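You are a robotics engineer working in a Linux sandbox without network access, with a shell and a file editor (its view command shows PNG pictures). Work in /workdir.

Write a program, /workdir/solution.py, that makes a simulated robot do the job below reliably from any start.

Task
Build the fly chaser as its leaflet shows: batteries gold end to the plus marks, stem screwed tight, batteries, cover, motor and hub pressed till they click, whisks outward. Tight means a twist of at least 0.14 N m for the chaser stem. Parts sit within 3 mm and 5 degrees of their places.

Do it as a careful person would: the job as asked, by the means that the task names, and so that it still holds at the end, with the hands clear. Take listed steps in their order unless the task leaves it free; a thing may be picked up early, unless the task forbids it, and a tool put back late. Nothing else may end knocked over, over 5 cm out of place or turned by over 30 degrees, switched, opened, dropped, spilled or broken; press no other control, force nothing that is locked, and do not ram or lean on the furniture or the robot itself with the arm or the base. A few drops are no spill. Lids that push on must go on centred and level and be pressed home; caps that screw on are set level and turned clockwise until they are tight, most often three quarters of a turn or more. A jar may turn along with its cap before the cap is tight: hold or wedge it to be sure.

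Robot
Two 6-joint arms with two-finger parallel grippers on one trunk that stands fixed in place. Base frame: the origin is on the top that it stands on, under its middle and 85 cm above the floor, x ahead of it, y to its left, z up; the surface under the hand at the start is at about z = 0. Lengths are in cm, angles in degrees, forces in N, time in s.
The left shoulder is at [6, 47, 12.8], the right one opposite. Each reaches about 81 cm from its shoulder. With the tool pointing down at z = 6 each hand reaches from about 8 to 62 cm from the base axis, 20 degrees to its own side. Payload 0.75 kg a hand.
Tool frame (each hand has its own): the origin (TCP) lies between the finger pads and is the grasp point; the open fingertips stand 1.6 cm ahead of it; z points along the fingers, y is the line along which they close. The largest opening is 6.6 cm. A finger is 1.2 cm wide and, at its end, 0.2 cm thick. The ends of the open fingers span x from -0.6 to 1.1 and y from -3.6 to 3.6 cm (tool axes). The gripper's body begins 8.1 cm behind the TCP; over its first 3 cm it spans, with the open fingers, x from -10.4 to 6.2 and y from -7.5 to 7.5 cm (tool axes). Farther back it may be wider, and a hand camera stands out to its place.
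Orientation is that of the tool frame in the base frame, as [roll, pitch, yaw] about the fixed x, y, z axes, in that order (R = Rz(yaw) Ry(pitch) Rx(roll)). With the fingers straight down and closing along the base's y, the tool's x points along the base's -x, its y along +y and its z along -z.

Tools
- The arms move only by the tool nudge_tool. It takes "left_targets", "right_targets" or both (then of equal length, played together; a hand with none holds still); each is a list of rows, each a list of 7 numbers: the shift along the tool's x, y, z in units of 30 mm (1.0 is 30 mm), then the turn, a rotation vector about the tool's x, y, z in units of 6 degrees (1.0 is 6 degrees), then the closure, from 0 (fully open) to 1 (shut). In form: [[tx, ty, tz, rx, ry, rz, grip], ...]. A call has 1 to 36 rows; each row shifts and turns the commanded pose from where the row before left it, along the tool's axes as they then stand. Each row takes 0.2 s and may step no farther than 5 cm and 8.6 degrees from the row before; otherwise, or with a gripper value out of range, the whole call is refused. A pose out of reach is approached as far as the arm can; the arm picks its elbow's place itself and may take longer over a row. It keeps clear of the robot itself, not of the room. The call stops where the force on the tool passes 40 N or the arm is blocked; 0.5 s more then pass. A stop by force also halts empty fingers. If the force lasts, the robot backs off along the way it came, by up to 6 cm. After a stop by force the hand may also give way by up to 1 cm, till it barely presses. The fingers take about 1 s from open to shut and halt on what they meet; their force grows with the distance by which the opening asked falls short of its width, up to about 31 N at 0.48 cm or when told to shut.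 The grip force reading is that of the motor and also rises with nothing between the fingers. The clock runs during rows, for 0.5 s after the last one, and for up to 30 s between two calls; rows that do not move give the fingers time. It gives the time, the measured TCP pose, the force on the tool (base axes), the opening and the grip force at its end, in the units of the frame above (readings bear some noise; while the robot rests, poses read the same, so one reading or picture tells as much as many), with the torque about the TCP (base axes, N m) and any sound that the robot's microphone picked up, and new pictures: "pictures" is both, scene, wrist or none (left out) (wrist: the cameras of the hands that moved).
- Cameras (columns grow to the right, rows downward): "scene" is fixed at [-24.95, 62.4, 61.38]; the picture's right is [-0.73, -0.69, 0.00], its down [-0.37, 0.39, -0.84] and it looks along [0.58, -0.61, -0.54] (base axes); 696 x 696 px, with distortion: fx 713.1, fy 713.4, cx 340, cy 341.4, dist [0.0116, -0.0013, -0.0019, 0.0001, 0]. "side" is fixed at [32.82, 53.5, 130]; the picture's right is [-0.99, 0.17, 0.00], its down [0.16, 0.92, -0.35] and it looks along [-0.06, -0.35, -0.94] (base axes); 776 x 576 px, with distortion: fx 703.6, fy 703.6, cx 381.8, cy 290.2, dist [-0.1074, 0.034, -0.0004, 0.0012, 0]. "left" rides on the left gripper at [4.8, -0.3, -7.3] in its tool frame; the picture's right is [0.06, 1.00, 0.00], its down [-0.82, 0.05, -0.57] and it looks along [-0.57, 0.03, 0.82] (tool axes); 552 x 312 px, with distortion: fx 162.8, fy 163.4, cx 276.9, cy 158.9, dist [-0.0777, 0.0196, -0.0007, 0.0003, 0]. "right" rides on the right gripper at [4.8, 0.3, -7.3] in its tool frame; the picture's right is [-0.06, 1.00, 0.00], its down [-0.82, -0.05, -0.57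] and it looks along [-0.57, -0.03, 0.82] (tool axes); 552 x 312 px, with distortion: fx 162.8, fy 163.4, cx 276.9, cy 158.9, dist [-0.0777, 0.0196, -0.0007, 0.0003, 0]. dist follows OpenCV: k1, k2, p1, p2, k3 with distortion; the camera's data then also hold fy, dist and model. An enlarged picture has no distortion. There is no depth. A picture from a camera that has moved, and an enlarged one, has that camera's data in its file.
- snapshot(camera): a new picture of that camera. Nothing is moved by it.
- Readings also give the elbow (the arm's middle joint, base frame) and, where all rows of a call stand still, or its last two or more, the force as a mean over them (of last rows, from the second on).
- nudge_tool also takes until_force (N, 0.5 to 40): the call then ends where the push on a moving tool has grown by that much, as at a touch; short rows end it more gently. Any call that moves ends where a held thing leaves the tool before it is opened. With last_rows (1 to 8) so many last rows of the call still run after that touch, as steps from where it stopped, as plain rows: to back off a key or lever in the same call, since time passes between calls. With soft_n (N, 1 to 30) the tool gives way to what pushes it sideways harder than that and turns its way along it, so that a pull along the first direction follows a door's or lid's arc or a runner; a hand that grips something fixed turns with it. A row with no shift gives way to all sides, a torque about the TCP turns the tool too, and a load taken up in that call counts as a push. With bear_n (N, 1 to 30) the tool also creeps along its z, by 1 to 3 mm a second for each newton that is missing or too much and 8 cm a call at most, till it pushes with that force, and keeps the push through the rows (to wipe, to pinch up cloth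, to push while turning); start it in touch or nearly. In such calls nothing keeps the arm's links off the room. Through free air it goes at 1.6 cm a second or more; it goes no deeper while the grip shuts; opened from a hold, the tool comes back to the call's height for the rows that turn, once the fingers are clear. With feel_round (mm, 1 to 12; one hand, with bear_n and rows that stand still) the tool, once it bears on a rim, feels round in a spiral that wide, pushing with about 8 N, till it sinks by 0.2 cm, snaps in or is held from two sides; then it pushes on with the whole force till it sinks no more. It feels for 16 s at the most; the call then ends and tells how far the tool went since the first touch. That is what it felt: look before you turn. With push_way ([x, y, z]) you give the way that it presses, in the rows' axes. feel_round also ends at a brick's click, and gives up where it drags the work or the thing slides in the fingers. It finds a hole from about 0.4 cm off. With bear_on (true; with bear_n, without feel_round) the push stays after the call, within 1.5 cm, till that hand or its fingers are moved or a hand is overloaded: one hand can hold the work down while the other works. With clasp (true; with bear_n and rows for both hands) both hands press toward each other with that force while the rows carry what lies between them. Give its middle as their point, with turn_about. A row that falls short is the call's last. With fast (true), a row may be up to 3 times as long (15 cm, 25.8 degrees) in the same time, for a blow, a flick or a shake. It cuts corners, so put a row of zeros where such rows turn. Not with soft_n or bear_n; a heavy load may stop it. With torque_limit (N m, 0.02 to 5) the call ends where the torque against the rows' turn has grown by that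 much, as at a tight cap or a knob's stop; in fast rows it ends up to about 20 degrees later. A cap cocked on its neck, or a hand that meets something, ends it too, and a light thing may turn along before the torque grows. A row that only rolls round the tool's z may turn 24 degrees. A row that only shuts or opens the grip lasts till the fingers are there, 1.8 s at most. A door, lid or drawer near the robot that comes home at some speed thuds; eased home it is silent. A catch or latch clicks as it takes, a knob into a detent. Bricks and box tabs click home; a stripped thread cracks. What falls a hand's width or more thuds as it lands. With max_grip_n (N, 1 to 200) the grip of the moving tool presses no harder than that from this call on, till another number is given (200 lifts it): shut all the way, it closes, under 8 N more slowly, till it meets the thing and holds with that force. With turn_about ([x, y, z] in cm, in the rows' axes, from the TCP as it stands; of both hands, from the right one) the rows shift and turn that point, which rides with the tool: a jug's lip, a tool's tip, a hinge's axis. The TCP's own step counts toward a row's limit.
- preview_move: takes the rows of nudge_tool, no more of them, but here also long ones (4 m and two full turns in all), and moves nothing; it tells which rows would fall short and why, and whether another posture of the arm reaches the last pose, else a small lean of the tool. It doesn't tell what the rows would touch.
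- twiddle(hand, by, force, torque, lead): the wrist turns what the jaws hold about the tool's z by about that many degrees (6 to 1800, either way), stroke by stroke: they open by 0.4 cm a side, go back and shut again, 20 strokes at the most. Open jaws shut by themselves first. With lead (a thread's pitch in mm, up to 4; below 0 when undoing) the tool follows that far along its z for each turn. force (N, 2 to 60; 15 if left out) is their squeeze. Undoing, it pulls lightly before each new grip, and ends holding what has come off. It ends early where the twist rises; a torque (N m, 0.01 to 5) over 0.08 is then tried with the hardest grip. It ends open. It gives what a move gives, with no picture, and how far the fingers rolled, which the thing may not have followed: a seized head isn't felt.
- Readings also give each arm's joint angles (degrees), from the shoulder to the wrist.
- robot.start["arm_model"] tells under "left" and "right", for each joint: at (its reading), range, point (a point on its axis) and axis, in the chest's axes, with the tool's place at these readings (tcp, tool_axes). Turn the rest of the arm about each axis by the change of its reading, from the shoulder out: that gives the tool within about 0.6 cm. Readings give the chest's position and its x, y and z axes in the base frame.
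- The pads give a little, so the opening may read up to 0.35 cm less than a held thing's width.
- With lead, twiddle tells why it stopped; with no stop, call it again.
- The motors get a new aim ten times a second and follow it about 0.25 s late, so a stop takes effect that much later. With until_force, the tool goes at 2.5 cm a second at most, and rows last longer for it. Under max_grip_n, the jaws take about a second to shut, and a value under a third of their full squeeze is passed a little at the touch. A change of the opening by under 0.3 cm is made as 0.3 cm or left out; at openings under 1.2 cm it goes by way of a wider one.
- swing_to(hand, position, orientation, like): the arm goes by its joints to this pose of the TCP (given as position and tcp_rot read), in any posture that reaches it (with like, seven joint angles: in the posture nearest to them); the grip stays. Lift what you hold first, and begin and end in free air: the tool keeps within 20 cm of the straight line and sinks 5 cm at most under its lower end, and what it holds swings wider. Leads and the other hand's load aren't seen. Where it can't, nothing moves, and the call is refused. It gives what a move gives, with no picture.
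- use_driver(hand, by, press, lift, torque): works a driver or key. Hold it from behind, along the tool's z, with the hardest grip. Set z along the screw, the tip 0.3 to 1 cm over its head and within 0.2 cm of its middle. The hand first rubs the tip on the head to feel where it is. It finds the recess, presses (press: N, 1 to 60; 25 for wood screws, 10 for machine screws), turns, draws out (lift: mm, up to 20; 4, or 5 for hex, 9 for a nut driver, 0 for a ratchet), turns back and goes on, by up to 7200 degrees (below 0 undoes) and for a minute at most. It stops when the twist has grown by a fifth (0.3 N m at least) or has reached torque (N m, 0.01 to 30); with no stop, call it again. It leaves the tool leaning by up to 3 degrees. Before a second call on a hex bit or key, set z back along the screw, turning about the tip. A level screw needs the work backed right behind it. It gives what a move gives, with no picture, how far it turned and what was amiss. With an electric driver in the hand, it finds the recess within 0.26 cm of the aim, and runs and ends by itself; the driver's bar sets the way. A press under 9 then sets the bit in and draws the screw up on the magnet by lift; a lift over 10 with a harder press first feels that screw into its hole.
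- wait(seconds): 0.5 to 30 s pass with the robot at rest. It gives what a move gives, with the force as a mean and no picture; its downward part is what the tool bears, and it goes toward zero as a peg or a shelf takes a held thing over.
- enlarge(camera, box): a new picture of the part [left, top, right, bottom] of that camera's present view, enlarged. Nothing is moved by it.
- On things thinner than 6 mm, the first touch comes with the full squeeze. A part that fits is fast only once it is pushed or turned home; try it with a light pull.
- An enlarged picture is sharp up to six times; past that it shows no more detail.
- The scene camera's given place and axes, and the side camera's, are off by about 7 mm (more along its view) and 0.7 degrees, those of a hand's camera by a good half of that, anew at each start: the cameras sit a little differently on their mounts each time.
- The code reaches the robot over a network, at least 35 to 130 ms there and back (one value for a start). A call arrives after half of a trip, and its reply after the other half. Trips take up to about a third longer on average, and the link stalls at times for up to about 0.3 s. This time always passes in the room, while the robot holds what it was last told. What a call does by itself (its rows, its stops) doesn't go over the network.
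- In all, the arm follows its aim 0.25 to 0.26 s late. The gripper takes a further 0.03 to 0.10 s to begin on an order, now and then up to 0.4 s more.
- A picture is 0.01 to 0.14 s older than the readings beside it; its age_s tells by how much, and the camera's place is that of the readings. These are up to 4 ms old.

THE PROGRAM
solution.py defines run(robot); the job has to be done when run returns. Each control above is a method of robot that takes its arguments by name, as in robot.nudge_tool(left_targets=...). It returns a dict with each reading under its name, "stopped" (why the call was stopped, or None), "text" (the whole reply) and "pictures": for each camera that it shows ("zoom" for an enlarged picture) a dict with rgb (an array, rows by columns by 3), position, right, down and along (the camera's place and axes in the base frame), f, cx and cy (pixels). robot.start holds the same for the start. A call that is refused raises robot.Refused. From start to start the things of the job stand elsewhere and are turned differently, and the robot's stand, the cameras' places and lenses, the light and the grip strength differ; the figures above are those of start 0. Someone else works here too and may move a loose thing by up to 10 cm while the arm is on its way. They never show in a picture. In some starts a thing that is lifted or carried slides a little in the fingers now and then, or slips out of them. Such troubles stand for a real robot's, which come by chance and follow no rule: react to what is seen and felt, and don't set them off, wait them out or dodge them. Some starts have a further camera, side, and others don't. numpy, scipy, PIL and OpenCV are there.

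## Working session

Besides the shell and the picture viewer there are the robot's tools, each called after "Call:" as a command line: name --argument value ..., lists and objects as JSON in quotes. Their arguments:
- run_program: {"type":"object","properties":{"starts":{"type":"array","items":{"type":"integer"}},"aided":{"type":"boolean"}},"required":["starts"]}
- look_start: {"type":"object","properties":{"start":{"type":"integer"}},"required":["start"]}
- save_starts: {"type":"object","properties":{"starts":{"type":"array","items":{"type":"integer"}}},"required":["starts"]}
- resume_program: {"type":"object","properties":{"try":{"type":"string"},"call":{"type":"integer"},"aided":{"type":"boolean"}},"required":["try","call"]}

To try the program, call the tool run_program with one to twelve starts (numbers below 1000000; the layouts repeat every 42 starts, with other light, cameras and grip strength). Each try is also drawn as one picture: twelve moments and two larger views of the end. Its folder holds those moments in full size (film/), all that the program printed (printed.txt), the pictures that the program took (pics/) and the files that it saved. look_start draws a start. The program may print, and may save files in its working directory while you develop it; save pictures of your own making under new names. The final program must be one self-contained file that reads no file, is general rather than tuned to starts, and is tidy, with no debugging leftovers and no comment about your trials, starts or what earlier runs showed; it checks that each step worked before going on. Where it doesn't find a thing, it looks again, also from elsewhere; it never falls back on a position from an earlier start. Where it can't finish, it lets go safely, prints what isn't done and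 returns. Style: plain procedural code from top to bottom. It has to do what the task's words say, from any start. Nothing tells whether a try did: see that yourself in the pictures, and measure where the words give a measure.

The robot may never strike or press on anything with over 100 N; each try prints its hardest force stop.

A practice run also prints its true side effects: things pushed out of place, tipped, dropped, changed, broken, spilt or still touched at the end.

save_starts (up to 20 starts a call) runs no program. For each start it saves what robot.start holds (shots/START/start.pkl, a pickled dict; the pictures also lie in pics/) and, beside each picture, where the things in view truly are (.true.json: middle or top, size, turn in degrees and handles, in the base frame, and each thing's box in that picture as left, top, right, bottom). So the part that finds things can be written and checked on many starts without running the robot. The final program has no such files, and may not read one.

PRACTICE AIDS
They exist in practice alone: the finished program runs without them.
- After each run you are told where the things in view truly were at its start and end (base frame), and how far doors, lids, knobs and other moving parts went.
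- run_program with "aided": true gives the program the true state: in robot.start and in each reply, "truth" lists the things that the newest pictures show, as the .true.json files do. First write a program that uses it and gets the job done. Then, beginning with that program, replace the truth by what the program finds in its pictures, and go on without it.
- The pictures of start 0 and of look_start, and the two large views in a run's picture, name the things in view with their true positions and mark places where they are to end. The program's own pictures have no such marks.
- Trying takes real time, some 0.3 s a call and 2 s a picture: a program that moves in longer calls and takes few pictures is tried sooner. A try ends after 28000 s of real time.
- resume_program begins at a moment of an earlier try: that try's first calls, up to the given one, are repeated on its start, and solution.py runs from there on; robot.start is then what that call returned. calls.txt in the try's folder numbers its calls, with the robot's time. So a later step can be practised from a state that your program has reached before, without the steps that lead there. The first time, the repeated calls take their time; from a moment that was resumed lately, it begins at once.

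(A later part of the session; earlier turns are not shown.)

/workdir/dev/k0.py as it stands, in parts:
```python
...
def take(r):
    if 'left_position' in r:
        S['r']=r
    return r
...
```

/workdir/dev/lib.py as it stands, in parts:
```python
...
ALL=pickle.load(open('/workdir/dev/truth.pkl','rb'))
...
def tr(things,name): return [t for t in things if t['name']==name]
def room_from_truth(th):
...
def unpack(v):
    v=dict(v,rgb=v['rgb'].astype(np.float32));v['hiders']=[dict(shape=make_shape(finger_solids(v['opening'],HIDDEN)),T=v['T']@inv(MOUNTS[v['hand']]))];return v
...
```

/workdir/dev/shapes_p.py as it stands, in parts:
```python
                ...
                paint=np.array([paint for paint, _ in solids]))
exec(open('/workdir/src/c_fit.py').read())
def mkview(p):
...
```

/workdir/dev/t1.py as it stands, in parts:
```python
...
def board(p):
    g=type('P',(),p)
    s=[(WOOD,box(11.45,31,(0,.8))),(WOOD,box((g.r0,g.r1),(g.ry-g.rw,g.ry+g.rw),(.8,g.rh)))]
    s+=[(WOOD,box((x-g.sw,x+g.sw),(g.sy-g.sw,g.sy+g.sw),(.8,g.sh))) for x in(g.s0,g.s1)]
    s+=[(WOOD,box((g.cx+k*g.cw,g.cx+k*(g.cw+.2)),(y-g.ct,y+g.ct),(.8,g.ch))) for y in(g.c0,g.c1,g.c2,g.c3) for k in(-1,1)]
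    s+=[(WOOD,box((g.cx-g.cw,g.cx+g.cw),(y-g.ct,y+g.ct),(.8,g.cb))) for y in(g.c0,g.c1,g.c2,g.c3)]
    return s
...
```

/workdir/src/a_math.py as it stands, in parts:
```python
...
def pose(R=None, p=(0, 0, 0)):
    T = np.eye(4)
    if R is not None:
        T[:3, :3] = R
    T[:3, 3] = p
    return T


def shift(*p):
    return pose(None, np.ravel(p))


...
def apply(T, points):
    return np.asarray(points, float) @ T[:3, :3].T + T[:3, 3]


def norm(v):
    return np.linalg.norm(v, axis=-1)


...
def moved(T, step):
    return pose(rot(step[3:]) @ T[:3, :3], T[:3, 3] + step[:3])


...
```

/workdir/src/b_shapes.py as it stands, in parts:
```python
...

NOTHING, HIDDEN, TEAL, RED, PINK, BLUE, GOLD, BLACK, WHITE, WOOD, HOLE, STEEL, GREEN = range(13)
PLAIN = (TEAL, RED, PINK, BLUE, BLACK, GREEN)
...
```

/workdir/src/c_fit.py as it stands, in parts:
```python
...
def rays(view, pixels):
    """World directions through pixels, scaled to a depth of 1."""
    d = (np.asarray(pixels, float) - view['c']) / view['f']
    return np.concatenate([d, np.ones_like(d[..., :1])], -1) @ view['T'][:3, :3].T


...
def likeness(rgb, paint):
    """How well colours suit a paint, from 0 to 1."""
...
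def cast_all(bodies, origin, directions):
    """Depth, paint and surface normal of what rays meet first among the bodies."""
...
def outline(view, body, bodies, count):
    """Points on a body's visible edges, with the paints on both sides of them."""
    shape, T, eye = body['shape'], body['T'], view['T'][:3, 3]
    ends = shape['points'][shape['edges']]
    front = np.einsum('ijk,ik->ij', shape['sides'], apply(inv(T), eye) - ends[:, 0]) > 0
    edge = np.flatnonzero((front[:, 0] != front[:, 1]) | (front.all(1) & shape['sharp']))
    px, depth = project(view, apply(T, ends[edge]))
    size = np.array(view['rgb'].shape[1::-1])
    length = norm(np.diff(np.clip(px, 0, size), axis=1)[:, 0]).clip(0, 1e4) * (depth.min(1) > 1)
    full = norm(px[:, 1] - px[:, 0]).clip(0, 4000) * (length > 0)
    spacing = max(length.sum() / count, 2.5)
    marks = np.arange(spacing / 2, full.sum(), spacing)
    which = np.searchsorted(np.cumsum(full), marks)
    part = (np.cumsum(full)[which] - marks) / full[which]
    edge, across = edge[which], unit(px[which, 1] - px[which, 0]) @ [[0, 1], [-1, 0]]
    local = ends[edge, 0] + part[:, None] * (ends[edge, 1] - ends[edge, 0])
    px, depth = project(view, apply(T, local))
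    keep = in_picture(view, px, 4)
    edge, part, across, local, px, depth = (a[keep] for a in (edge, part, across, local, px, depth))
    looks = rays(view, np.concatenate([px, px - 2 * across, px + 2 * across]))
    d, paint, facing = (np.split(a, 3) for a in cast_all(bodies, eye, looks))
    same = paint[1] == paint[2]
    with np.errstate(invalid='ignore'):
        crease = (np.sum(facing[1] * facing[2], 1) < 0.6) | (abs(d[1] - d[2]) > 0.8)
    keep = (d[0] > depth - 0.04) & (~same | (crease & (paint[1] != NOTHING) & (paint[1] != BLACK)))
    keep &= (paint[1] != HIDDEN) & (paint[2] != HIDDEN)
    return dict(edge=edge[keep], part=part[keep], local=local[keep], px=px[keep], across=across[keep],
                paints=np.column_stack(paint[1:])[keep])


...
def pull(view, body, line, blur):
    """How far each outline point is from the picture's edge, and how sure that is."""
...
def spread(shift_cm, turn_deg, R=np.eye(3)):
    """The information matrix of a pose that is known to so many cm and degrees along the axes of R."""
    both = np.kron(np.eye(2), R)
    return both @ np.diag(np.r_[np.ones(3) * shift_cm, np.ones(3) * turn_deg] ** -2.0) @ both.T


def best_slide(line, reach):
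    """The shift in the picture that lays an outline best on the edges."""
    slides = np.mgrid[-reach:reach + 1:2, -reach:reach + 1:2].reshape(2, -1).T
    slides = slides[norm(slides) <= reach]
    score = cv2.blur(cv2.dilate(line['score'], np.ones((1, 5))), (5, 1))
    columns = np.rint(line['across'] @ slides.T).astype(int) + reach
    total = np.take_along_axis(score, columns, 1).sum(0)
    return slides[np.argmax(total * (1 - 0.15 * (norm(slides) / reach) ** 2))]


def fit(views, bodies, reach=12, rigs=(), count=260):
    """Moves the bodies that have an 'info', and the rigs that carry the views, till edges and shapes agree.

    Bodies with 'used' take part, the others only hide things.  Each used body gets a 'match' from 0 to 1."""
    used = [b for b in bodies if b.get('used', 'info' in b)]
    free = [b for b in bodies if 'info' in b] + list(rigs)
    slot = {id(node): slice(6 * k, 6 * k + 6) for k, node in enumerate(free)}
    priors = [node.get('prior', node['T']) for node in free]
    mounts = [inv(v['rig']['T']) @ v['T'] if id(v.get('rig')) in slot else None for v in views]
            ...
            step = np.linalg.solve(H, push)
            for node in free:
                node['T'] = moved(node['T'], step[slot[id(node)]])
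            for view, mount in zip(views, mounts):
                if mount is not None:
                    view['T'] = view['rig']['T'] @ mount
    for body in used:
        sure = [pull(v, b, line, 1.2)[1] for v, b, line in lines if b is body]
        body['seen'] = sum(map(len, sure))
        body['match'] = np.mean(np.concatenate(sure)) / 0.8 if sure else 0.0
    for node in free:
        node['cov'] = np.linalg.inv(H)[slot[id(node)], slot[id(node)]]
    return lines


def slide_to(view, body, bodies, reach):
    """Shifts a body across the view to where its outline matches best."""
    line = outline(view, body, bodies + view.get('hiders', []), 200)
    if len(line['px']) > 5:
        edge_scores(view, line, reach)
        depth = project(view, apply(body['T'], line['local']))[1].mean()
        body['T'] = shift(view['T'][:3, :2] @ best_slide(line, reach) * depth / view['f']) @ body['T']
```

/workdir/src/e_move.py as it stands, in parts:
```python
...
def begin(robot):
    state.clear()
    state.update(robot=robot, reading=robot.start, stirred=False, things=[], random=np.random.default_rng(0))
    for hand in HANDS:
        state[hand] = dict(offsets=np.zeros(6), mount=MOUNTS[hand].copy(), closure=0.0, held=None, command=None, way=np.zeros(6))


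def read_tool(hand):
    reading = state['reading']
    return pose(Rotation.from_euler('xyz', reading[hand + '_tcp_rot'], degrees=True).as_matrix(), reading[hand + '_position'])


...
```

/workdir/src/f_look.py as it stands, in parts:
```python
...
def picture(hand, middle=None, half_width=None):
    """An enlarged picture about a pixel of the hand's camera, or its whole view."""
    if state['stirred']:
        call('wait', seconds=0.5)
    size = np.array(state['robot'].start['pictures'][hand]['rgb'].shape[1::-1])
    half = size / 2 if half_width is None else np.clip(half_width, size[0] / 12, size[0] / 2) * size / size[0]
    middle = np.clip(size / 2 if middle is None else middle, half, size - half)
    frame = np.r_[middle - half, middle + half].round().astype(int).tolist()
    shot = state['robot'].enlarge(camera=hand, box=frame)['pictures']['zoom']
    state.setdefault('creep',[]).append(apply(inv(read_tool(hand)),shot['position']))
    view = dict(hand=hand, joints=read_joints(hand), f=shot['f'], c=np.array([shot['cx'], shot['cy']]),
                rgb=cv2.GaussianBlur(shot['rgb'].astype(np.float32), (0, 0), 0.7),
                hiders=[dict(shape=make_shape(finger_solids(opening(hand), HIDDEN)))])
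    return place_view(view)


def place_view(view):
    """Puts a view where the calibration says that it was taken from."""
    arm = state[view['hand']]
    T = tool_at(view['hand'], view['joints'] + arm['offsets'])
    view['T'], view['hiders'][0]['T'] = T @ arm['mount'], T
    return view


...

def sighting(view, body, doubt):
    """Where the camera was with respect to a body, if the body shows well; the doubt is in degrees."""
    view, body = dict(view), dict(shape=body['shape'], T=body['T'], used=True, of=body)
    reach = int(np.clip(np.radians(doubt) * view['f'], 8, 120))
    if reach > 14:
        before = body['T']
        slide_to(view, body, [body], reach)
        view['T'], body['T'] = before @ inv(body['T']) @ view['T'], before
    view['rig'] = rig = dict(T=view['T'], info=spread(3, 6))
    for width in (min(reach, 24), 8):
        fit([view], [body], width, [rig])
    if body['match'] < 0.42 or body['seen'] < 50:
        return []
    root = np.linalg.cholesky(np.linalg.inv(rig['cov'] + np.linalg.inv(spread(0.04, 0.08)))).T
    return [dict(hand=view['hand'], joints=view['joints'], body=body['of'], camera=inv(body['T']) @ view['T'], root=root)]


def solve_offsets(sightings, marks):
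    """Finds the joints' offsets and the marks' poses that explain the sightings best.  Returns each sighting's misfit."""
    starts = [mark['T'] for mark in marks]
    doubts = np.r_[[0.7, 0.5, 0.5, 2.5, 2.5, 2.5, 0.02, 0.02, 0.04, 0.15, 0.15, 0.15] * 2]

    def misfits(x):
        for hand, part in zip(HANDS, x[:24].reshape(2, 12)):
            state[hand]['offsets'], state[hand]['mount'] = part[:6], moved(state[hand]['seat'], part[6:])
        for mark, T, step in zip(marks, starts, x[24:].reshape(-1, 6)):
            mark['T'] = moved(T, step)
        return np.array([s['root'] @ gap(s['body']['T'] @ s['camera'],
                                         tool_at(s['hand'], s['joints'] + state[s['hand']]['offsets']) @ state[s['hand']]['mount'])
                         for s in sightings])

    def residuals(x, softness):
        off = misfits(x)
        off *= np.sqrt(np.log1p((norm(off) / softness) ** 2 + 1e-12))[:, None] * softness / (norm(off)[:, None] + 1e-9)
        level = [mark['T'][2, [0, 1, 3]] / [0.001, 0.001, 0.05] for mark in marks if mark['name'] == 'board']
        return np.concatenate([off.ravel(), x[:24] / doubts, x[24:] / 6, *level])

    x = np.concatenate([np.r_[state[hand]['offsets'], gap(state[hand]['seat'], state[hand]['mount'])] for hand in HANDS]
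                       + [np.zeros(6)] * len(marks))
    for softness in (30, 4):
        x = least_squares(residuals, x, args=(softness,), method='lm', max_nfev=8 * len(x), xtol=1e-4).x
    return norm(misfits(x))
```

View /workdir/pics/a.png

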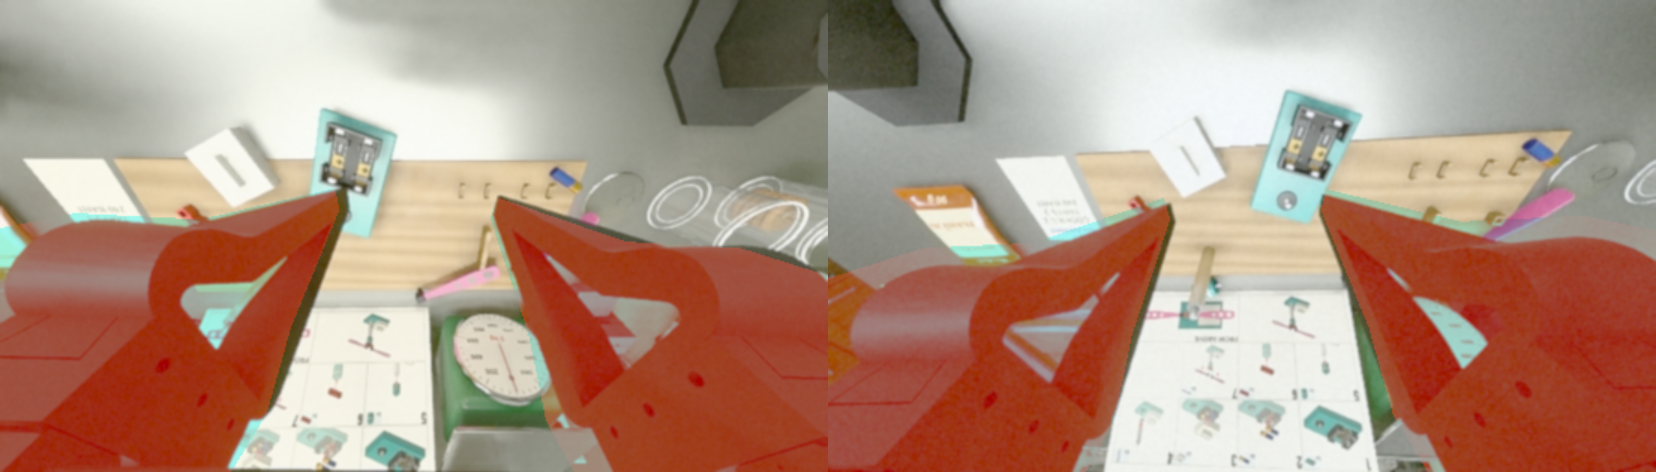

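Call:
run_program --starts '[5,10,12,21,33,35]' --aided true

```text
start 5: the program crashed; ended at 5 s after 6 calls; force stops 0; side effects: none; picture: runs/015_start5/film.png
truly, at the start (base frame, cm): fly chaser base middle [30.4, 18.5, 2.9], turned -132.0 degrees; pink fly whisk middle [32.2, 37.3, 2.4], turned -90.0 degrees; pink fly whisk middle [38.7, 37.3, 2.4], turned -90.0 degrees; chaser battery middle [48.2, 46.4, 0.7], turned -73.0 degrees; chaser battery middle [21.5, 34.2, 1.5], turned -157.0 degrees; battery cover middle [25.6, -2.7, 2.8], turned 2.0 degrees; chaser stem middle [37.7, 1.0, 7.5], turned 90.0 degrees; motor head middle [38.8, -5.0, 2.4], turned 166.0 degrees; red rotor hub middle [23.2, -13.7, 1.6], turned 149.0 degrees; impulse bag sealer film dial middle [49.9, -49.5, 5.6], turned to 0.0 degrees (shut 0.0, open 90.0); wafer rolls bag middle [31.9, -38.9, 1.3]; impulse bag sealer press arm middle [55.0, -31.4, 13.2], turned to -24.0 degrees (shut -24.0, open 0.0); impulse bag sealer middle [50.0, -35.0, 4.3], turned -90.0 degrees; market dial scale pan middle [59.0, 37.0, 20.3], slid to 0.0 (shut 0.0, open 1.6); ribbon reel middle [47.0, -65.0, 1.1], turned 90.0 degrees; label printer print button middle [51.0, 54.5, 7.8], slid to -0.0 (shut 0.0, open 0.2)
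truly, at the end (base frame, cm): fly chaser base middle [30.4, 18.5, 2.9], turned -132.0 degrees; pink fly whisk middle [32.2, 37.3, 2.4], turned -90.0 degrees; pink fly whisk middle [38.7, 37.3, 2.4], turned -90.0 degrees; chaser battery middle [48.2, 46.4, 0.7], turned -73.0 degrees; chaser battery middle [21.5, 34.2, 1.5], turned -157.0 degrees; battery cover middle [25.6, -2.7, 2.8], turned 2.0 degrees; chaser stem middle [37.7, 1.0, 7.5], turned 90.0 degrees; motor head middle [38.8, -5.0, 2.4], turned 166.0 degrees; red rotor hub middle [23.2, -13.7, 1.6], turned 149.0 degrees; wafer rolls bag middle [31.9, -38.9, 1.3]; order card middle [28.0, -22.0, 0.0], turned -90.0 degrees; cookie can lid middle [26.5, 53.5, 0.2], turned 90.0 degrees; impulse bag sealer press arm middle [55.0, -31.4, 13.2], turned to -24.0 degrees (shut -24.0, open 0.0); market dial scale pan middle [59.0, 37.0, 20.3], slid to 0.0 (shut 0.0, open 1.6); small parts board middle [32.2, 16.0, 1.6], turned -90.0 degrees; impulse bag sealer film dial middle [49.9, -49.5, 5.6], turned to 0.0 degrees (shut 0.0, open 90.0)
truly, parts that move: impulse bag sealer film dial turns from 0 (shut) to 90 (open) degrees: 0 at the start, 0 to 0 on the way, 0 at the end; impulse bag sealer press arm turns from -24 (shut) to 0 (open) degrees: -24 at the start, -24 to -24 on the way, -24 at the end; market dial scale pan slides from 0 (shut) to 16 (open) mm: 0 at the start, 0 to 0 on the way, 0 at the end; label printer print button slides from 0 (shut) to 2 (open) mm: -0 at the start, -0 to -0 on the way, -0 at the end
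left True
right True
Traceback (most recent call last):
  File "solution.py", line 8, in run
    B=room_from_truth(th);base=[b for b in B if b['name']=='base'][0]
  File "<string>", line 23, in room_from_truth
IndexError: list index out of range

start 10: the program ran to its end; ended at 76 s after 97 calls; force stops 0; side effects: none; picture: runs/015_start10/film.png
truly, at the start (base frame, cm): fly chaser base middle [28.2, 4.3, 2.9], turned -71.0 degrees; pink fly whisk middle [42.4, 23.7, 1.2], turned -105.0 degrees; pink fly whisk middle [30.1, 26.5, 2.4], turned -76.0 degrees; chaser battery middle [22.0, 34.4, 1.5], turned -77.0 degrees; chaser battery middle [11.0, 33.4, 0.7], turned -86.0 degrees; battery cover middle [15.0, -11.5, 2.7], turned 56.0 degrees; chaser stem middle [32.7, -9.0, 7.5], turned 90.0 degrees; motor head middle [35.3, -18.0, 2.4], turned -136.0 degrees; red rotor hub middle [18.7, -24.6, 1.6], turned -47.0 degrees; market dial scale pan middle [58.4, 29.7, 20.3], slid to -0.0 (shut 0.0, open 1.6); label printer print button middle [46.0, 44.5, 7.8], slid to -0.0 (shut 0.0, open 0.2); market dial scale middle [58.0, 29.7, 8.5], turned -95.0 degrees; label printer roll cover middle [53.3, 47.0, 10.4], turned to -0.0 degrees (shut 0.0, open 100.0); small parts board middle [27.2, 6.0, 1.6], turned -90.0 degrees; fly chaser leaflet middle [53.5, -2.4, 13.3], turned -89.0 degrees; cookie can lid middle [21.5, 43.5, 0.2], turned 90.0 degrees
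truly, at the end (base frame, cm): fly chaser base middle [28.2, 4.3, 2.9], turned -71.0 degrees; pink fly whisk middle [42.4, 23.7, 1.2], turned -105.0 degrees; pink fly whisk middle [30.1, 26.5, 2.4], turned -76.0 degrees; chaser battery middle [22.0, 34.4, 1.5], turned -77.0 degrees; chaser battery middle [11.0, 33.4, 0.7], turned -86.0 degrees; battery cover middle [15.0, -11.5, 2.7], turned 56.0 degrees; chaser stem middle [32.7, -9.0, 7.5], turned 90.0 degrees; motor head middle [35.3, -18.0, 2.4], turned -136.0 degrees; red rotor hub middle [18.7, -24.6, 1.6], turned -47.0 degrees; order card middle [23.0, -32.0, 0.0], turned -90.0 degrees; cookie can lid middle [21.5, 43.5, 0.2], turned 90.0 degrees; wafer rolls bag middle [26.9, -48.9, 1.3]; empty cookie can middle [22.0, 54.0, 5.0], turned 90.0 degrees; impulse bag sealer press arm middle [50.0, -41.4, 13.2], turned to -24.0 degrees (shut -24.0, open 0.0); label printer print button middle [46.0, 44.5, 7.8], slid to -0.0 (shut 0.0, open 0.2); cookie can lid middle [22.0, 65.0, 10.2], turned 90.0 degrees
truly, parts that move: market dial scale pan slides from 0 (shut) to 16 (open) mm: -0 at the start, -0 to -0 on the way, -0 at the end; label printer print button slides from 0 (shut) to 2 (open) mm: -0 at the start, -0 to -0 on the way, -0 at the end; label printer roll cover turns from 0 (shut) to 100 (open) degrees: -0 at the start, -0 to -0 on the way, -0 at the end; impulse bag sealer press arm turns from -24 (shut) to 0 (open) degrees: -24 at the start, -24 to -24 on the way, -24 at the end; impulse bag sealer film dial turns from 0 (shut) to 90 (open) degrees: 0 at the start, 0 to 0 on the way, 0 at the end
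left True
right True
[0.07 0.07 0.01] [0.15 0.14 0.02]

start 12: the program ran to its end; ended at 78 s after 96 calls; force stops 0; side effects: none; picture: runs/015_start12/film.png
truly, at the start (base frame, cm): fly chaser base middle [35.2, -4.1, 2.9], turned -173.0 degrees; pink fly whisk middle [35.8, 17.4, 2.0], turned -154.0 degrees; pink fly whisk middle [41.1, 30.7, 1.2], turned 175.0 degrees; chaser battery middle [32.8, 8.7, 1.5], turned 169.0 degrees; chaser battery middle [14.8, 16.9, 0.7], turned -61.0 degrees; battery cover middle [20.4, -18.3, 2.7], turned 24.0 degrees; chaser stem middle [37.7, -19.0, 7.5], turned 90.0 degrees; motor head middle [46.6, -26.7, 1.6], turned 13.0 degrees; red rotor hub middle [31.7, -30.0, 1.6], turned -110.0 degrees; small parts board middle [32.2, -4.0, 1.6], turned -90.0 degrees; fly chaser leaflet middle [58.0, -14.5, 13.3], turned -90.0 degrees; market dial scale pan middle [61.6, 17.8, 20.3], slid to 0.0 (shut 0.0, open 1.6); cookie can lid middle [26.5, 33.5, 0.2], turned 90.0 degrees; label printer print button middle [51.0, 34.5, 7.8], slid to -0.0 (shut 0.0, open 0.2); market dial scale middle [61.3, 17.8, 8.5], turned -89.0 degrees; order card middle [28.0, -42.0, 0.0], turned -90.0 degrees
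truly, at the end (base frame, cm): fly chaser base middle [35.2, -4.1, 2.9], turned -173.0 degrees; pink fly whisk middle [35.8, 17.4, 2.0], turned -154.0 degrees; pink fly whisk middle [41.1, 30.7, 1.2], turned 175.0 degrees; chaser battery middle [32.8, 8.7, 1.5], turned 169.0 degrees; chaser battery middle [14.8, 16.9, 0.7], turned -61.0 degrees; battery cover middle [20.4, -18.3, 2.7], turned 24.0 degrees; chaser stem middle [37.7, -19.0, 7.5], turned 90.0 degrees; motor head middle [46.6, -26.7, 1.6], turned 13.0 degrees; red rotor hub middle [31.7, -30.0, 1.6], turned -110.0 degrees; cookie can lid middle [27.0, 55.0, 10.2], turned 90.0 degrees; empty cookie can middle [27.0, 44.0, 5.0], turned 90.0 degrees; cookie can lid middle [26.5, 33.5, 0.2], turned 90.0 degrees; order card middle [28.0, -42.0, 0.0], turned -90.0 degrees; cashew cookie middle [27.0, 55.0, 4.3], turned 90.0 degrees; full cookie can middle [27.0, 55.0, 5.0], turned 90.0 degrees; cashew cookie middle [27.0, 55.0, 3.4], turned 90.0 degrees
truly, parts that move: market dial scale pan slides from 0 (shut) to 16 (open) mm: 0 at the start, 0 to 0 on the way, 0 at the end; label printer print button slides from 0 (shut) to 2 (open) mm: -0 at the start, -0 to -0 on the way, -0 at the end; label printer roll cover turns from 0 (shut) to 100 (open) degrees: -0 at the start, -0 to -0 on the way, -0 at the end; impulse bag sealer press arm turns from -24 (shut) to 0 (open) degrees: -24 at the start, -24 to -24 on the way, -24 at the end
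left True
right True
[0.06 0.05 0.02] [0.17 0.13 0.04]

start 21: the program crashed; ended at 5 s after 6 calls; force stops 0; side effects: none; picture: runs/015_start21/film.png
truly, at the start (base frame, cm): fly chaser base middle [22.3, 16.8, 2.9], turned 123.0 degrees; pink fly whisk middle [31.5, 34.1, 2.4], turned -102.0 degrees; pink fly whisk middle [45.9, 40.4, 1.2], turned -95.0 degrees; chaser battery middle [34.6, 52.6, 0.7], turned -32.0 degrees; chaser battery middle [14.8, 31.3, 0.7], turned 105.0 degrees; battery cover middle [26.0, 1.9, 2.8], turned 81.0 degrees; chaser stem middle [37.7, 1.0, 7.5], turned 90.0 degrees; motor head middle [41.9, -2.7, 2.4], turned 121.0 degrees; red rotor hub middle [29.5, -6.6, 1.6], turned -179.0 degrees; impulse bag sealer film dial middle [49.9, -49.5, 5.6], turned to 0.0 degrees (shut 0.0, open 90.0); wafer rolls bag middle [31.9, -38.9, 1.3]; impulse bag sealer press arm middle [55.0, -31.4, 13.2], turned to -24.0 degrees (shut -24.0, open 0.0); impulse bag sealer middle [50.0, -35.0, 4.3], turned -90.0 degrees; ribbon reel middle [47.0, -65.0, 1.1], turned 90.0 degrees; market dial scale pan middle [55.2, 40.2, 20.3], slid to 0.0 (shut 0.0, open 1.6); order card middle [28.0, -22.0, 0.0], turned -90.0 degrees
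truly, at the end (base frame, cm): fly chaser base middle [22.3, 16.8, 2.9], turned 123.0 degrees; pink fly whisk middle [31.5, 34.1, 2.4], turned -102.0 degrees; pink fly whisk middle [45.9, 40.4, 1.2], turned -95.0 degrees; chaser battery middle [34.6, 52.6, 0.7], turned -32.0 degrees; chaser battery middle [14.8, 31.3, 0.7], turned 105.0 degrees; battery cover middle [26.0, 1.9, 2.8], turned 81.0 degrees; chaser stem middle [37.7, 1.0, 7.5], turned 90.0 degrees; motor head middle [41.9, -2.7, 2.4], turned 121.0 degrees; red rotor hub middle [29.5, -6.6, 1.6], turned -179.0 degrees; wafer rolls bag middle [31.9, -38.9, 1.3]; market dial scale pan middle [55.2, 40.2, 20.3], slid to 0.0 (shut 0.0, open 1.6); cookie can lid middle [26.5, 53.5, 0.2], turned 90.0 degrees; order card middle [28.0, -22.0, 0.0], turned -90.0 degrees; impulse bag sealer press arm middle [55.0, -31.4, 13.2], turned to -24.0 degrees (shut -24.0, open 0.0); small parts board middle [32.2, 16.0, 1.6], turned -90.0 degrees; impulse bag sealer film dial middle [49.9, -49.5, 5.6], turned to 0.0 degrees (shut 0.0, open 90.0)
truly, parts that move: impulse bag sealer film dial turns from 0 (shut) to 90 (open) degrees: 0 at the start, 0 to 0 on the way, 0 at the end; impulse bag sealer press arm turns from -24 (shut) to 0 (open) degrees: -24 at the start, -24 to -24 on the way, -24 at the end; market dial scale pan slides from 0 (shut) to 16 (open) mm: 0 at the start, 0 to 0 on the way, 0 at the end
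left True
right True
Traceback (most recent call last):
  File "solution.py", line 8, in run
    B=room_from_truth(th);base=[b for b in B if b['name']=='base'][0]
  File "<string>", line 23, in room_from_truth
IndexError: list index out of range

start 33: the program ran to its end; ended at 73 s after 95 calls; force stops 0; side effects: none; picture: runs/015_start33/film.png
truly, at the start (base frame, cm): fly chaser base middle [33.8, 11.5, 2.9], turned -171.0 degrees; pink fly whisk middle [32.4, 27.5, 2.4], turned -89.0 degrees; pink fly whisk middle [19.9, 26.3, 0.8], turned -99.0 degrees; chaser battery middle [50.8, 20.2, 0.7], turned -101.0 degrees; chaser battery middle [28.1, 33.3, 1.5], turned -93.0 degrees; battery cover middle [31.9, -9.2, 2.8], turned -95.0 degrees; chaser stem middle [38.5, -8.7, 7.5], turned 91.0 degrees; motor head middle [39.6, -21.6, 2.4], turned -142.0 degrees; red rotor hub middle [30.0, -19.3, 1.6], turned -115.0 degrees; small parts board middle [32.8, 6.2, 1.6], turned -89.0 degrees; market dial scale pan middle [59.9, 29.8, 20.3], slid to 0.0 (shut 0.0, open 1.6); label printer print button middle [51.0, 44.5, 7.8], slid to -0.0 (shut 0.0, open 0.2); cookie can lid middle [26.5, 43.5, 0.2], turned 90.0 degrees; market dial scale middle [59.5, 29.8, 8.5], turned -86.0 degrees; fly chaser leaflet middle [58.8, -5.0, 13.3], turned -87.0 degrees; label printer roll cover middle [58.3, 47.0, 10.4], turned to -0.0 degrees (shut 0.0, open 100.0)
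truly, at the end (base frame, cm): fly chaser base middle [33.8, 11.5, 2.9], turned -171.0 degrees; pink fly whisk middle [32.4, 27.5, 2.4], turned -89.0 degrees; pink fly whisk middle [19.9, 26.3, 0.8], turned -99.0 degrees; chaser battery middle [50.8, 20.2, 0.7], turned -101.0 degrees; chaser battery middle [28.1, 33.3, 1.5], turned -93.0 degrees; battery cover middle [31.9, -9.2, 2.8], turned -95.0 degrees; chaser stem middle [38.5, -8.7, 7.5], turned 91.0 degrees; motor head middle [39.6, -21.6, 2.4], turned -142.0 degrees; red rotor hub middle [30.0, -19.3, 1.6], turned -115.0 degrees; cookie can lid middle [26.5, 43.5, 0.2], turned 90.0 degrees; order card middle [28.0, -32.0, 0.0], turned -90.0 degrees; empty cookie can middle [27.0, 54.0, 5.0], turned 90.0 degrees; wafer rolls bag middle [31.9, -48.9, 1.3]; cookie can lid middle [27.0, 65.0, 10.2], turned 90.0 degrees; impulse bag sealer press arm middle [55.0, -41.4, 13.2], turned to -24.0 degrees (shut -24.0, open 0.0); label printer print button middle [51.0, 44.5, 7.8], slid to -0.0 (shut 0.0, open 0.2)
truly, parts that move: market dial scale pan slides from 0 (shut) to 16 (open) mm: 0 at the start, 0 to 0 on the way, 0 at the end; label printer print button slides from 0 (shut) to 2 (open) mm: -0 at the start, -0 to -0 on the way, -0 at the end; label printer roll cover turns from 0 (shut) to 100 (open) degrees: -0 at the start, -0 to -0 on the way, -0 at the end; impulse bag sealer press arm turns from -24 (shut) to 0 (open) degrees: -24 at the start, -24 to -24 on the way, -24 at the end; impulse bag sealer film dial turns from 0 (shut) to 90 (open) degrees: 0 at the start, 0 to 0 on the way, 0 at the end
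left True
right True
[0.07 0.06 0.02] [0.14 0.17 0.03]

start 35: the program ran to its end; ended at 72 s after 95 calls; force stops 0; side effects: none; picture: runs/015_start35/film.png
truly, at the start (base frame, cm): fly chaser base middle [20.9, 2.8, 2.7], turned 15.0 degrees; pink fly whisk middle [32.2, 27.4, 2.4], turned -90.0 degrees; pink fly whisk middle [38.7, 27.4, 2.4], turned -90.0 degrees; chaser battery middle [20.0, 32.4, 1.4], turned -1.0 degrees; chaser battery middle [23.3, 26.4, 1.5], turned 27.0 degrees; battery cover middle [21.1, -10.3, 2.8], turned 20.0 degrees; chaser stem middle [37.7, -9.0, 7.5], turned 90.0 degrees; motor head middle [36.3, -21.4, 2.4], turned 133.0 degrees; red rotor hub middle [28.4, -27.3, 1.0], turned 19.0 degrees; fly chaser leaflet middle [56.2, -3.9, 13.3], turned -89.0 degrees; small parts board middle [32.2, 6.0, 1.6], turned -90.0 degrees; order card middle [28.0, -32.0, 0.0], turned -90.0 degrees; market dial scale pan middle [56.9, 28.3, 20.3], slid to 0.0 (shut 0.0, open 1.6); market dial scale middle [56.6, 28.3, 8.5], turned -95.0 degrees; cookie can lid middle [26.5, 43.5, 0.2], turned 90.0 degrees; impulse bag sealer press arm middle [55.0, -41.4, 13.2], turned to -24.0 degrees (shut -24.0, open 0.0)
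truly, at the end (base frame, cm): fly chaser base middle [20.9, 2.8, 2.7], turned 15.0 degrees; pink fly whisk middle [32.2, 27.4, 2.4], turned -90.0 degrees; pink fly whisk middle [38.7, 27.4, 2.4], turned -90.0 degrees; chaser battery middle [20.0, 32.4, 1.4], turned -1.0 degrees; chaser battery middle [23.3, 26.4, 1.5], turned 27.0 degrees; battery cover middle [21.1, -10.3, 2.8], turned 20.0 degrees; chaser stem middle [37.7, -9.0, 7.5], turned 90.0 degrees; motor head middle [36.3, -21.4, 2.4], turned 133.0 degrees; red rotor hub middle [28.4, -27.3, 1.0], turned 19.0 degrees; cookie can lid middle [26.5, 43.5, 0.2], turned 90.0 degrees; order card middle [28.0, -32.0, 0.0], turned -90.0 degrees; empty cookie can middle [27.0, 54.0, 5.0], turned 90.0 degrees; wafer rolls bag middle [32.0, -48.9, 1.3]; cookie can lid middle [27.0, 65.0, 10.2], turned 90.0 degrees; impulse bag sealer press arm middle [55.0, -41.4, 13.2], turned to -24.0 degrees (shut -24.0, open 0.0); market dial scale pan middle [56.9, 28.3, 20.3], slid to 0.0 (shut 0.0, open 1.6)
truly, parts that move: market dial scale pan slides from 0 (shut) to 16 (open) mm: 0 at the start, 0 to 0 on the way, 0 at the end; impulse bag sealer press arm turns from -24 (shut) to 0 (open) degrees: -24 at the start, -24 to -24 on the way, -24 at the end; label printer print button slides from 0 (shut) to 2 (open) mm: -0 at the start, -0 to -0 on the way, -0 at the end; impulse bag sealer film dial turns from 0 (shut) to 90 (open) degrees: 0 at the start, 0 to 0 on the way, 0 at the end
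left True
right True
[0.04 0.06 0.01] [0.06 0.13 0.02]
```

```bash
cd /workdir && python3 - <<'E'
s=open('src/c_fit.py').read()
a=s.index('def best_slide');b=s.index('def fit(')
s=s[:a]+s[b:]
a=s.index('def slide_to')
s=s[:a]+'''def sight_map(view, bodies):
    """Which pixels are not covered by the fingers or by these bodies."""
    height, width = view['rgb'].shape[:2]
    grid = np.mgrid[2:width:5, 2:height:5].T
    depth = cast_all(bodies + view.get('hiders', []), view['T'][:3, 3], rays(view, grid.reshape(-1, 2)))[0]
    free = cv2.erode(np.isinf(depth).reshape(grid.shape[:2]).astype(np.uint8), np.ones((3, 3)))
    return cv2.resize(free, (width, height), interpolation=cv2.INTER_NEAREST)


def nearness_maps(view, radius):
    """For each pixel, whether it is in sight, and whether each paint, and an edge of each of 8 directions, is near."""
    if radius not in view.setdefault('maps', {}):
        dx, dy = (cv2.Sobel(view['rgb'], cv2.CV_32F, *d, scale=0.25) for d in ((1, 0), (0, 1)))
        xx, xy, yy = (dx * dx).sum(2), (dx * dy).sum(2), (dy * dy).sum(2)
        power = np.hypot(xx - yy, 2 * xy)
        strength = power / (power + (7 + 0.05 * norm(view['rgb'])) ** 2)
        bins = np.arctan2(2 * xy, xx - yy) * 4 / np.pi
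        layers = [likeness(view['rgb'], paint) for paint in range(PAINTS)]
        layers += [strength * (abs((bins - k + 4) % 8 - 4) < 0.8) for k in range(8)]
        disc, free = cv2.getStructuringElement(cv2.MORPH_ELLIPSE, (2 * radius + 1,) * 2), sight_map(view, [])
        layers = [cv2.blur(cv2.dilate((255 * layer).astype(np.uint8) * free, disc), (radius | 1,) * 2) for layer in layers]
        layers[NOTHING] = layers[HIDDEN] = layers[STEEL] = 255 * free
        view['maps'][radius] = np.pad(layers, ((0, 0), (1, 1), (1, 1)))
    return view['maps'][radius]


def disc_of(radius, step, plane=(X, Y)):
    grid = np.mgrid[-radius:radius + step / 2:step, -radius:radius + step / 2:step].reshape(2, -1).T
    return grid[norm(grid) <= radius + step / 2] @ np.array(plane)


def search(views, shape, poses, shifts, slack=0.35):
    """Tries a shape at these poses, each with all the shifts.  Returns the best score and shifted pose for each."""
    found = []
    for T in poses:
        body, total, count = dict(shape=shape, T=T), np.zeros(len(shifts)), np.full(len(shifts), 10.0)
        for view in views:
            line = outline(view, body, [body], 60)
            if len(line['px']) < 5:
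                continue
            points = apply(inv(view['T']) @ T, line['local']).astype(np.float32)
            maps = nearness_maps(view, 2 ** int(np.clip(np.log2(slack * view['f'] / np.median(points[:, 2])) + 0.5, 0, 4)))
            x, y, z = points.T[:, :, None] + (shifts @ view['T'][:3, :3]).T[:, None].astype(np.float32)
            _, height, width = maps.shape
            zoom = np.float32(view['f']) / np.maximum(z, 1)
            cell = (y * zoom + np.float32(view['c'][1] + 1.5)).clip(0, height - 1).astype(np.int32) * width
            cell += (x * zoom + np.float32(view['c'][0] + 1.5)).clip(0, width - 1).astype(np.int32)
            bins = PAINTS + np.rint(np.arctan2(*line['across'].T[::-1]) * 8 / np.pi).astype(int) % 8
            edge, left, right = (maps.take(cell + (layer * height * width)[:, None]) for layer in (bins, *line['paints'].T))
            total += (edge.astype(np.float32) * left * right).sum(0) / 255 ** 3
            count += 0.25 * len(cell) + 0.75 * maps.take(cell).sum(0) / 255
        best = np.argmax(total / count)
        found.append((total[best] / count[best], shift(shifts[best]) @ T))
    return found
'''
s=s.replace("""                paints=np.column_stack(paint[1:])[keep])""","""                paints=np.column_stack(paint[1:])[keep], spacing=spacing)""")
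s=s.replace("""        body['seen'] = sum(map(len, sure))
""","""        body['seen'] = sum(map(len, sure))
        body['proof'] = sum((pull(v, b, line, 1.2)[1] - 0.33).sum() * line['spacing'] for v, b, line in lines if b is body)
""")
open('src/c_fit.py','w').write(s)
s=open('src/b_shapes.py').read()
s=s.replace("STEEL, GREEN = range(13)","STEEL, GREEN, PAINTS = range(14)")
open('src/b_shapes.py','w').write(s)
s=open('src/f_look.py').read()
s=s.replace("    state.setdefault('creep',[]).append(apply(inv(read_tool(hand)),shot['position']))\n","")
a=s.index('def sighting');b=s.index('def solve_offsets')
s=s[:a]+'''def sighting(view, body, doubt):
    """Where the camera was with respect to a body, if the body shows well within so many cm of its place."""
    shown, view = dict(shape=body['shape'], T=body['T'], used=True), dict(view)
    if doubt > 0.6:
        poses = [moved(body['T'], np.r_[0, 0, 0, 0, 0, k * doubt]) for k in (-1, 0, 1)]
        shown['T'] = max(search([view], body['shape'], poses, disc_of(doubt, 0.3)), key=lambda found: found[0])[1]
    view['rig'] = rig = dict(T=view['T'], info=spread(3, 6))
    for reach in (16, 7):
        fit([view], [shown], reach, [rig])
    if shown['match'] < 0.42 or shown['seen'] < 60:
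        return []
    root = np.linalg.cholesky(np.linalg.inv(rig['cov'] + np.linalg.inv(spread(0.04, 0.08)))).T
    return [dict(hand=view['hand'], joints=view['joints'], body=body, camera=inv(shown['T']) @ view['T'], root=root)]


'''+s[b:]
open('src/f_look.py','w').write(s)
E
cat >> dev/lib.py <<'E'
def truth_of(s):
    A=ALL[s%42];return A
def offline(D):
    class R: pass
    r=R();r.start=dict(pictures=D['start']);begin(r)
    for h in HANDS: state[h]['mount']=state[h]['seat']=D['seat'][h]
E
cat > dev/c1.py <<'E'
exec(open('/workdir/dev/lib.py').read())
for run,s in((14,0),(15,10),(15,12),(15,33),(15,35)):
    D=pickle.load(open(f'runs/0{run}_start{s}/log.pkl','rb'));offline(D)
    B=room_from_truth(ALL[s]);base=[b for b in B if b['name']=='base'][0];board=B[2];B0=board['T'].copy()
    V=[[place_view(unpack(v)) for v in vs] for vs in D['cal']];W=[place_view(unpack(v)) for vs in D['survey'] for v in vs[1:]]
    t=time.time();S=[]
    for vs in V:S+=sighting(vs[1],base,5)
    t1=time.time();r=solve_offsets(S,[base]);print(s,len(S),'time',round(t1-t,1),round(time.time()-t1,1),r)
    print('  ',state['left']['offsets'],state['right']['offsets'],gap(pose(),base['T']))
    for v in W+[v for vs in V for v in vs]:place_view(v)
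    t=time.time();S=[x for v in [vs[1] for vs in V]+W for x in sighting(v,base,0)];n=len(S)
    S+=[x for v in [vs[0] for vs in V]+W for x in sighting(v,board,1)]
    t1=time.time();r=solve_offsets(S,[base,board]);print('  ',n,len(S),'time',round(t1-t,1),round(time.time()-t1,1),r[:n].round(1),r[n:].round(1))
    print('  ',state['left']['offsets'],state['right']['offsets'],gap(pose(),base['T']),gap(B0,board['T']),tr(ALL[s],'fly chaser base')[0]['tilt'])
    print('  ',[gap(state[h]['seat'],state[h]['mount']) for h in HANDS])
E
python3 dev/c1.py
```

```text
0 12 time 1.3 0.6 [1.65 2.15 2.67 3.8  2.   4.16 4.42 1.81 1.29 1.66 1.43 2.27]
   [-1.   -0.37 -0.02  2.69  1.37 -1.97] [ 1.02 -0.24  0.18 -1.77 -0.45  0.07] [ 22.79  -0.09   0.73   0.37  -1.81 -17.73]
   19 40 time 2.9 2.1 [1.9 3.6 2.7 5.6 1.8 3.8 4.9 2.2 1.9 2.2 1.7 3.6 3.4 2.3 1.4 4.1 1.7 4.8 6.2] [ 4.2  2.5  2.1  3.2  4.6  2.3  3.2  3.5  7.2  3.   3.7  2.8  2.8  3.5  5.2 10.3  1.4  5.8  9.9  5.8  5. ]
   [-1.06 -0.39  0.07  2.69  1.23 -2.04] [ 1.05 -0.24  0.37 -1.93 -0.58  0.03] [ 22.86  -0.12   0.67   0.43  -1.99 -17.64] [-0.26  0.02  0.02  0.08 -0.1   0.43] 2
   [array([-0.01,  0.01,  0.04,  0.15, -0.13, -0.04]), array([-0.01,  0.01,  0.  , -0.13, -0.26, -0.06])]
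10 12 time 1.3 0.6 [ 3.38  0.99  1.74  1.15 15.36  2.79  1.96  2.42  2.73  4.12  1.87  2.15]
   [-0.02 -0.16  0.2  -0.85  0.82 -2.91] [-1.18 -0.59  0.26  2.3   1.77  0.25] [ 27.98   4.36   1.01   0.    -0.37 -71.61]
   18 41 time 3.0 2.3 [ 3.1  2.1  2.2  1.4 13.4  3.2  2.2  2.6  3.5  4.4  1.5  2.8  5.3  2.7  8.9  4.9  3.8  8.1] [1.3 1.8 1.9 3.4 4.2 4.2 3.8 1.3 5.2 2.7 2.4 2.2 7.2 2.7 6.3 4.8 1.3 4.6 7.2 2.1 1.4 6.4 1.2]
   [ 0.27 -0.18  0.34 -0.75  1.06 -2.45] [-0.92 -0.6   0.43  2.4   1.76  0.15] [ 27.66   4.42   0.89  -0.07  -0.18 -71.32] [-0.52  0.15  0.01 -0.1  -0.1  -0.18] 0
   [array([-0.01,  0.01, -0.02,  0.09, -0.2 , -0.02]), array([ 0.  , -0.  ,  0.02, -0.14, -0.29,  0.01])]
12 12 time 1.2 0.7 [ 5.64  1.68  2.94  0.91  1.04  2.49  3.02  1.49  9.26  1.4   1.8  13.99]
   [-0.59 -0.27  0.13  0.63  2.34  0.14] [-0.21 -0.3  -0.06  0.93  1.02 -0.63] [  34.74   -4.      1.     -0.54   -0.33 -172.76]
   17 40 time 2.6 2.0 [7.  1.5 2.7 0.7 1.5 2.4 2.4 2.2 8.1 2.4 1.7 2.5 3.1 1.9 4.5 3.3 1.8] [ 2.7  5.9  1.7  5.8  7.1  0.8  3.4  1.1  4.2  2.5  1.2  2.   1.   4.9  4.7  5.7 11.8  1.3  7.8  1.8  3.6  1.4  7.6]
   [-0.41 -0.18  0.18  0.58  2.37  0.05] [-0.09 -0.24  0.14  0.97  1.01 -0.48] [  34.57   -4.01    0.86   -0.53    0.03 -172.9 ] [-0.68  0.17  0.02 -0.07 -0.08  0.22] 0
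   [array([ 0.  ,  0.01,  0.01,  0.13, -0.24, -0.06]), array([-0.02, -0.01,  0.  , -0.14, -0.13,  0.03])]
33 12 time 1.2 0.6 [2.59 1.99 0.96 2.57 1.56 4.32 1.05 2.15 0.77 0.9  2.47 1.13]
   [ 0.89  0.33  0.31 -2.2   0.12 -4.64] [ 0.44  0.58 -0.26 -1.33  1.11 -0.72] [  33.44   11.47    0.56   -0.91   -0.22 -170.94]
   17 41 time 2.7 2.6 [3.7 1.8 1.3 2.7 1.2 4.5 1.4 2.  0.8 0.8 2.9 1.8 1.5 3.4 4.1 3.8 1.1] [ 3.7  5.6  4.1  2.9  2.7  2.7  3.   4.3  2.   2.4  2.1  3.7 31.3 25.6  4.9  6.9  4.6  2.6 12.7  1.9  5.3  1.3  5.7  2.8]
   [ 1.05  0.09  0.34 -2.3   0.22 -4.65] [ 0.4   0.29 -0.18 -1.16  1.17 -0.76] [  33.37   11.46    0.74   -0.78   -0.08 -171.01] [-0.49 -0.01 -0.05 -0.03 -0.06 -0.18] 0
   [array([ 0.  ,  0.01, -0.02,  0.15, -0.17, -0.04]), array([ 0.  ,  0.01,  0.03, -0.13, -0.19, -0.04])]
35 12 time 1.3 0.5 [2.77 2.12 0.83 2.31 2.71 1.31 1.41 3.03 1.73 2.73 2.02 1.72]
   [-1.47  0.43 -0.32  2.93  2.22  2.9 ] [ 0.68  0.31  0.45 -1.41 -0.44 -0.36] [20.71  2.74  0.56 -0.09 -2.48 16.27]
   17 39 time 2.7 2.0 [2.7 2.5 0.9 2.  2.6 2.5 1.5 3.3 1.9 2.1 1.3 1.9 3.3 2.7 4.8 2.  3.2] [ 2.2  1.5  1.8  1.7  4.2  3.1  2.8  1.2  2.   4.5  1.8  3.6 21.5  2.9  3.3  3.   3.1  1.5  7.5  2.6  4.9  3.2]
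   [-1.31  0.17 -0.19  2.9   2.27  2.6 ] [ 0.92  0.15  0.45 -1.5  -0.36  0.07] [20.57  2.75  0.69 -0.09 -2.53 15.98] [-0.51  0.03 -0.01  0.06 -0.05  0.57] 3
   [array([ 0.  ,  0.02,  0.  ,  0.18, -0.29, -0.1 ]), array([-0.  , -0.01, -0.02, -0.28, -0.31,  0.04])]
```

```bash
cd /workdir && python3 - <<'E'
exec(open('/workdir/dev/lib.py').read())
for n in('pink fly whisk','chaser battery','motor head','red rotor hub'):
    print(n,' '.join(f"{s}:"+'/'.join(f"{t['tilt']},{t['centre'][2]}" for t in tr(ALL[s],n) if not(n=='pink fly whisk' and t['tilt']<1 and t['centre'][2]==2.4) and not(n=='chaser battery' and t['tilt']<2)and not(n=='motor head' and t['tilt']==90) and not (n=='red rotor hub' and t['tilt']==0)) for s in range(42)))
E
```

```text
pink fly whisk 0:90,2.0/1,2.3 1:14,1.9/12,0.8 2: 3:9,1.2 4:9,0.6 5: 6:72,1.6/90,1.2 7:3,1.3 8: 9:90,1.8 10:178,1.2 11:10,2.0 12:90,2.0/178,1.2 13:12,0.8 14:5,0.8/9,0.4 15:2,2.4 16:9,1.2/12,0.8 17:10,1.0 18:12,0.9 19:20,1.2 20:7,0.6/5,0.8 21:2,2.4/90,1.2 22:4,1.9 23:15,1.5/1,1.5 24: 25: 26:1,2.4 27:5,2.4 28:5,2.2 29:5,0.8 30:6,0.8/13,1.0 31:5,0.8 32:1,2.3 33:12,0.8 34:12,0.8/9,1.2 35: 36:11,1.5 37:10,0.5/9,0.4 38:3,1.5/1,2.3 39:13,0.9/90,1.4 40:90,2.0 41:9,1.2
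chaser battery 0:11,1.5/6,0.7 1:11,1.5/16,1.3 2:11,1.5/11,1.5 3:11,1.5/18,1.4 4:13,1.2 5:22,0.7/11,1.5 6:11,1.5/11,1.5 7:136,0.7/16,1.3 8:11,1.5/11,1.5 9:132,0.7/11,1.5 10:11,1.5/54,0.7 11:11,1.5/56,0.7 12:11,1.5/115,0.7 13:11,1.5/169,1.2 14:79,0.7/11,1.5 15:11,1.5/34,1.5 16:108,0.7/11,0.7 17:11,1.5/74,0.7 18:124,0.7/6,1.7 19:79,0.7/11,1.5 20:11,1.5/136,0.7 21:72,0.7/79,0.7 22:88,0.7/4,1.9 23:11,1.5/13,1.3 24:132,0.7/11,1.5 25:11,1.5 26:17,1.3/11,1.5 27:11,1.5/6,1.7 28:167,0.7 29:11,1.5/29,0.7 30:11,1.5/11,1.5 31:11,1.5/11,1.5 32:116,0.7/11,1.5 33:162,0.7/11,1.5 34:137,0.7/11,1.5 35:15,1.4/11,1.5 36:11,1.5 37:11,1.5/11,1.5 38:11,1.5/121,0.7 39:11,1.5/11,1.5 40:11,1.5/4,1.9 41:11,1.5/11,1.5
motor head 0: 1: 2: 3: 4: 5: 6: 7: 8: 9: 10: 11: 12: 13:99,1.9 14: 15: 16: 17:76,2.2 18: 19: 20: 21: 22: 23: 24: 25:78,2.3 26: 27: 28: 29: 30: 31: 32: 33: 34: 35: 36: 37: 38: 39:76,2.2 40: 41:
red rotor hub 0: 1:11,1.4 2: 3: 4: 5: 6: 7: 8: 9: 10: 11: 12: 13: 14: 15: 16: 17: 18: 19: 20: 21: 22: 23:14,1.4 24: 25: 26: 27: 28: 29: 30: 31: 32: 33: 34:15,1.3 35:90,1.0 36: 37: 38: 39: 40:90,1.0 41:
```

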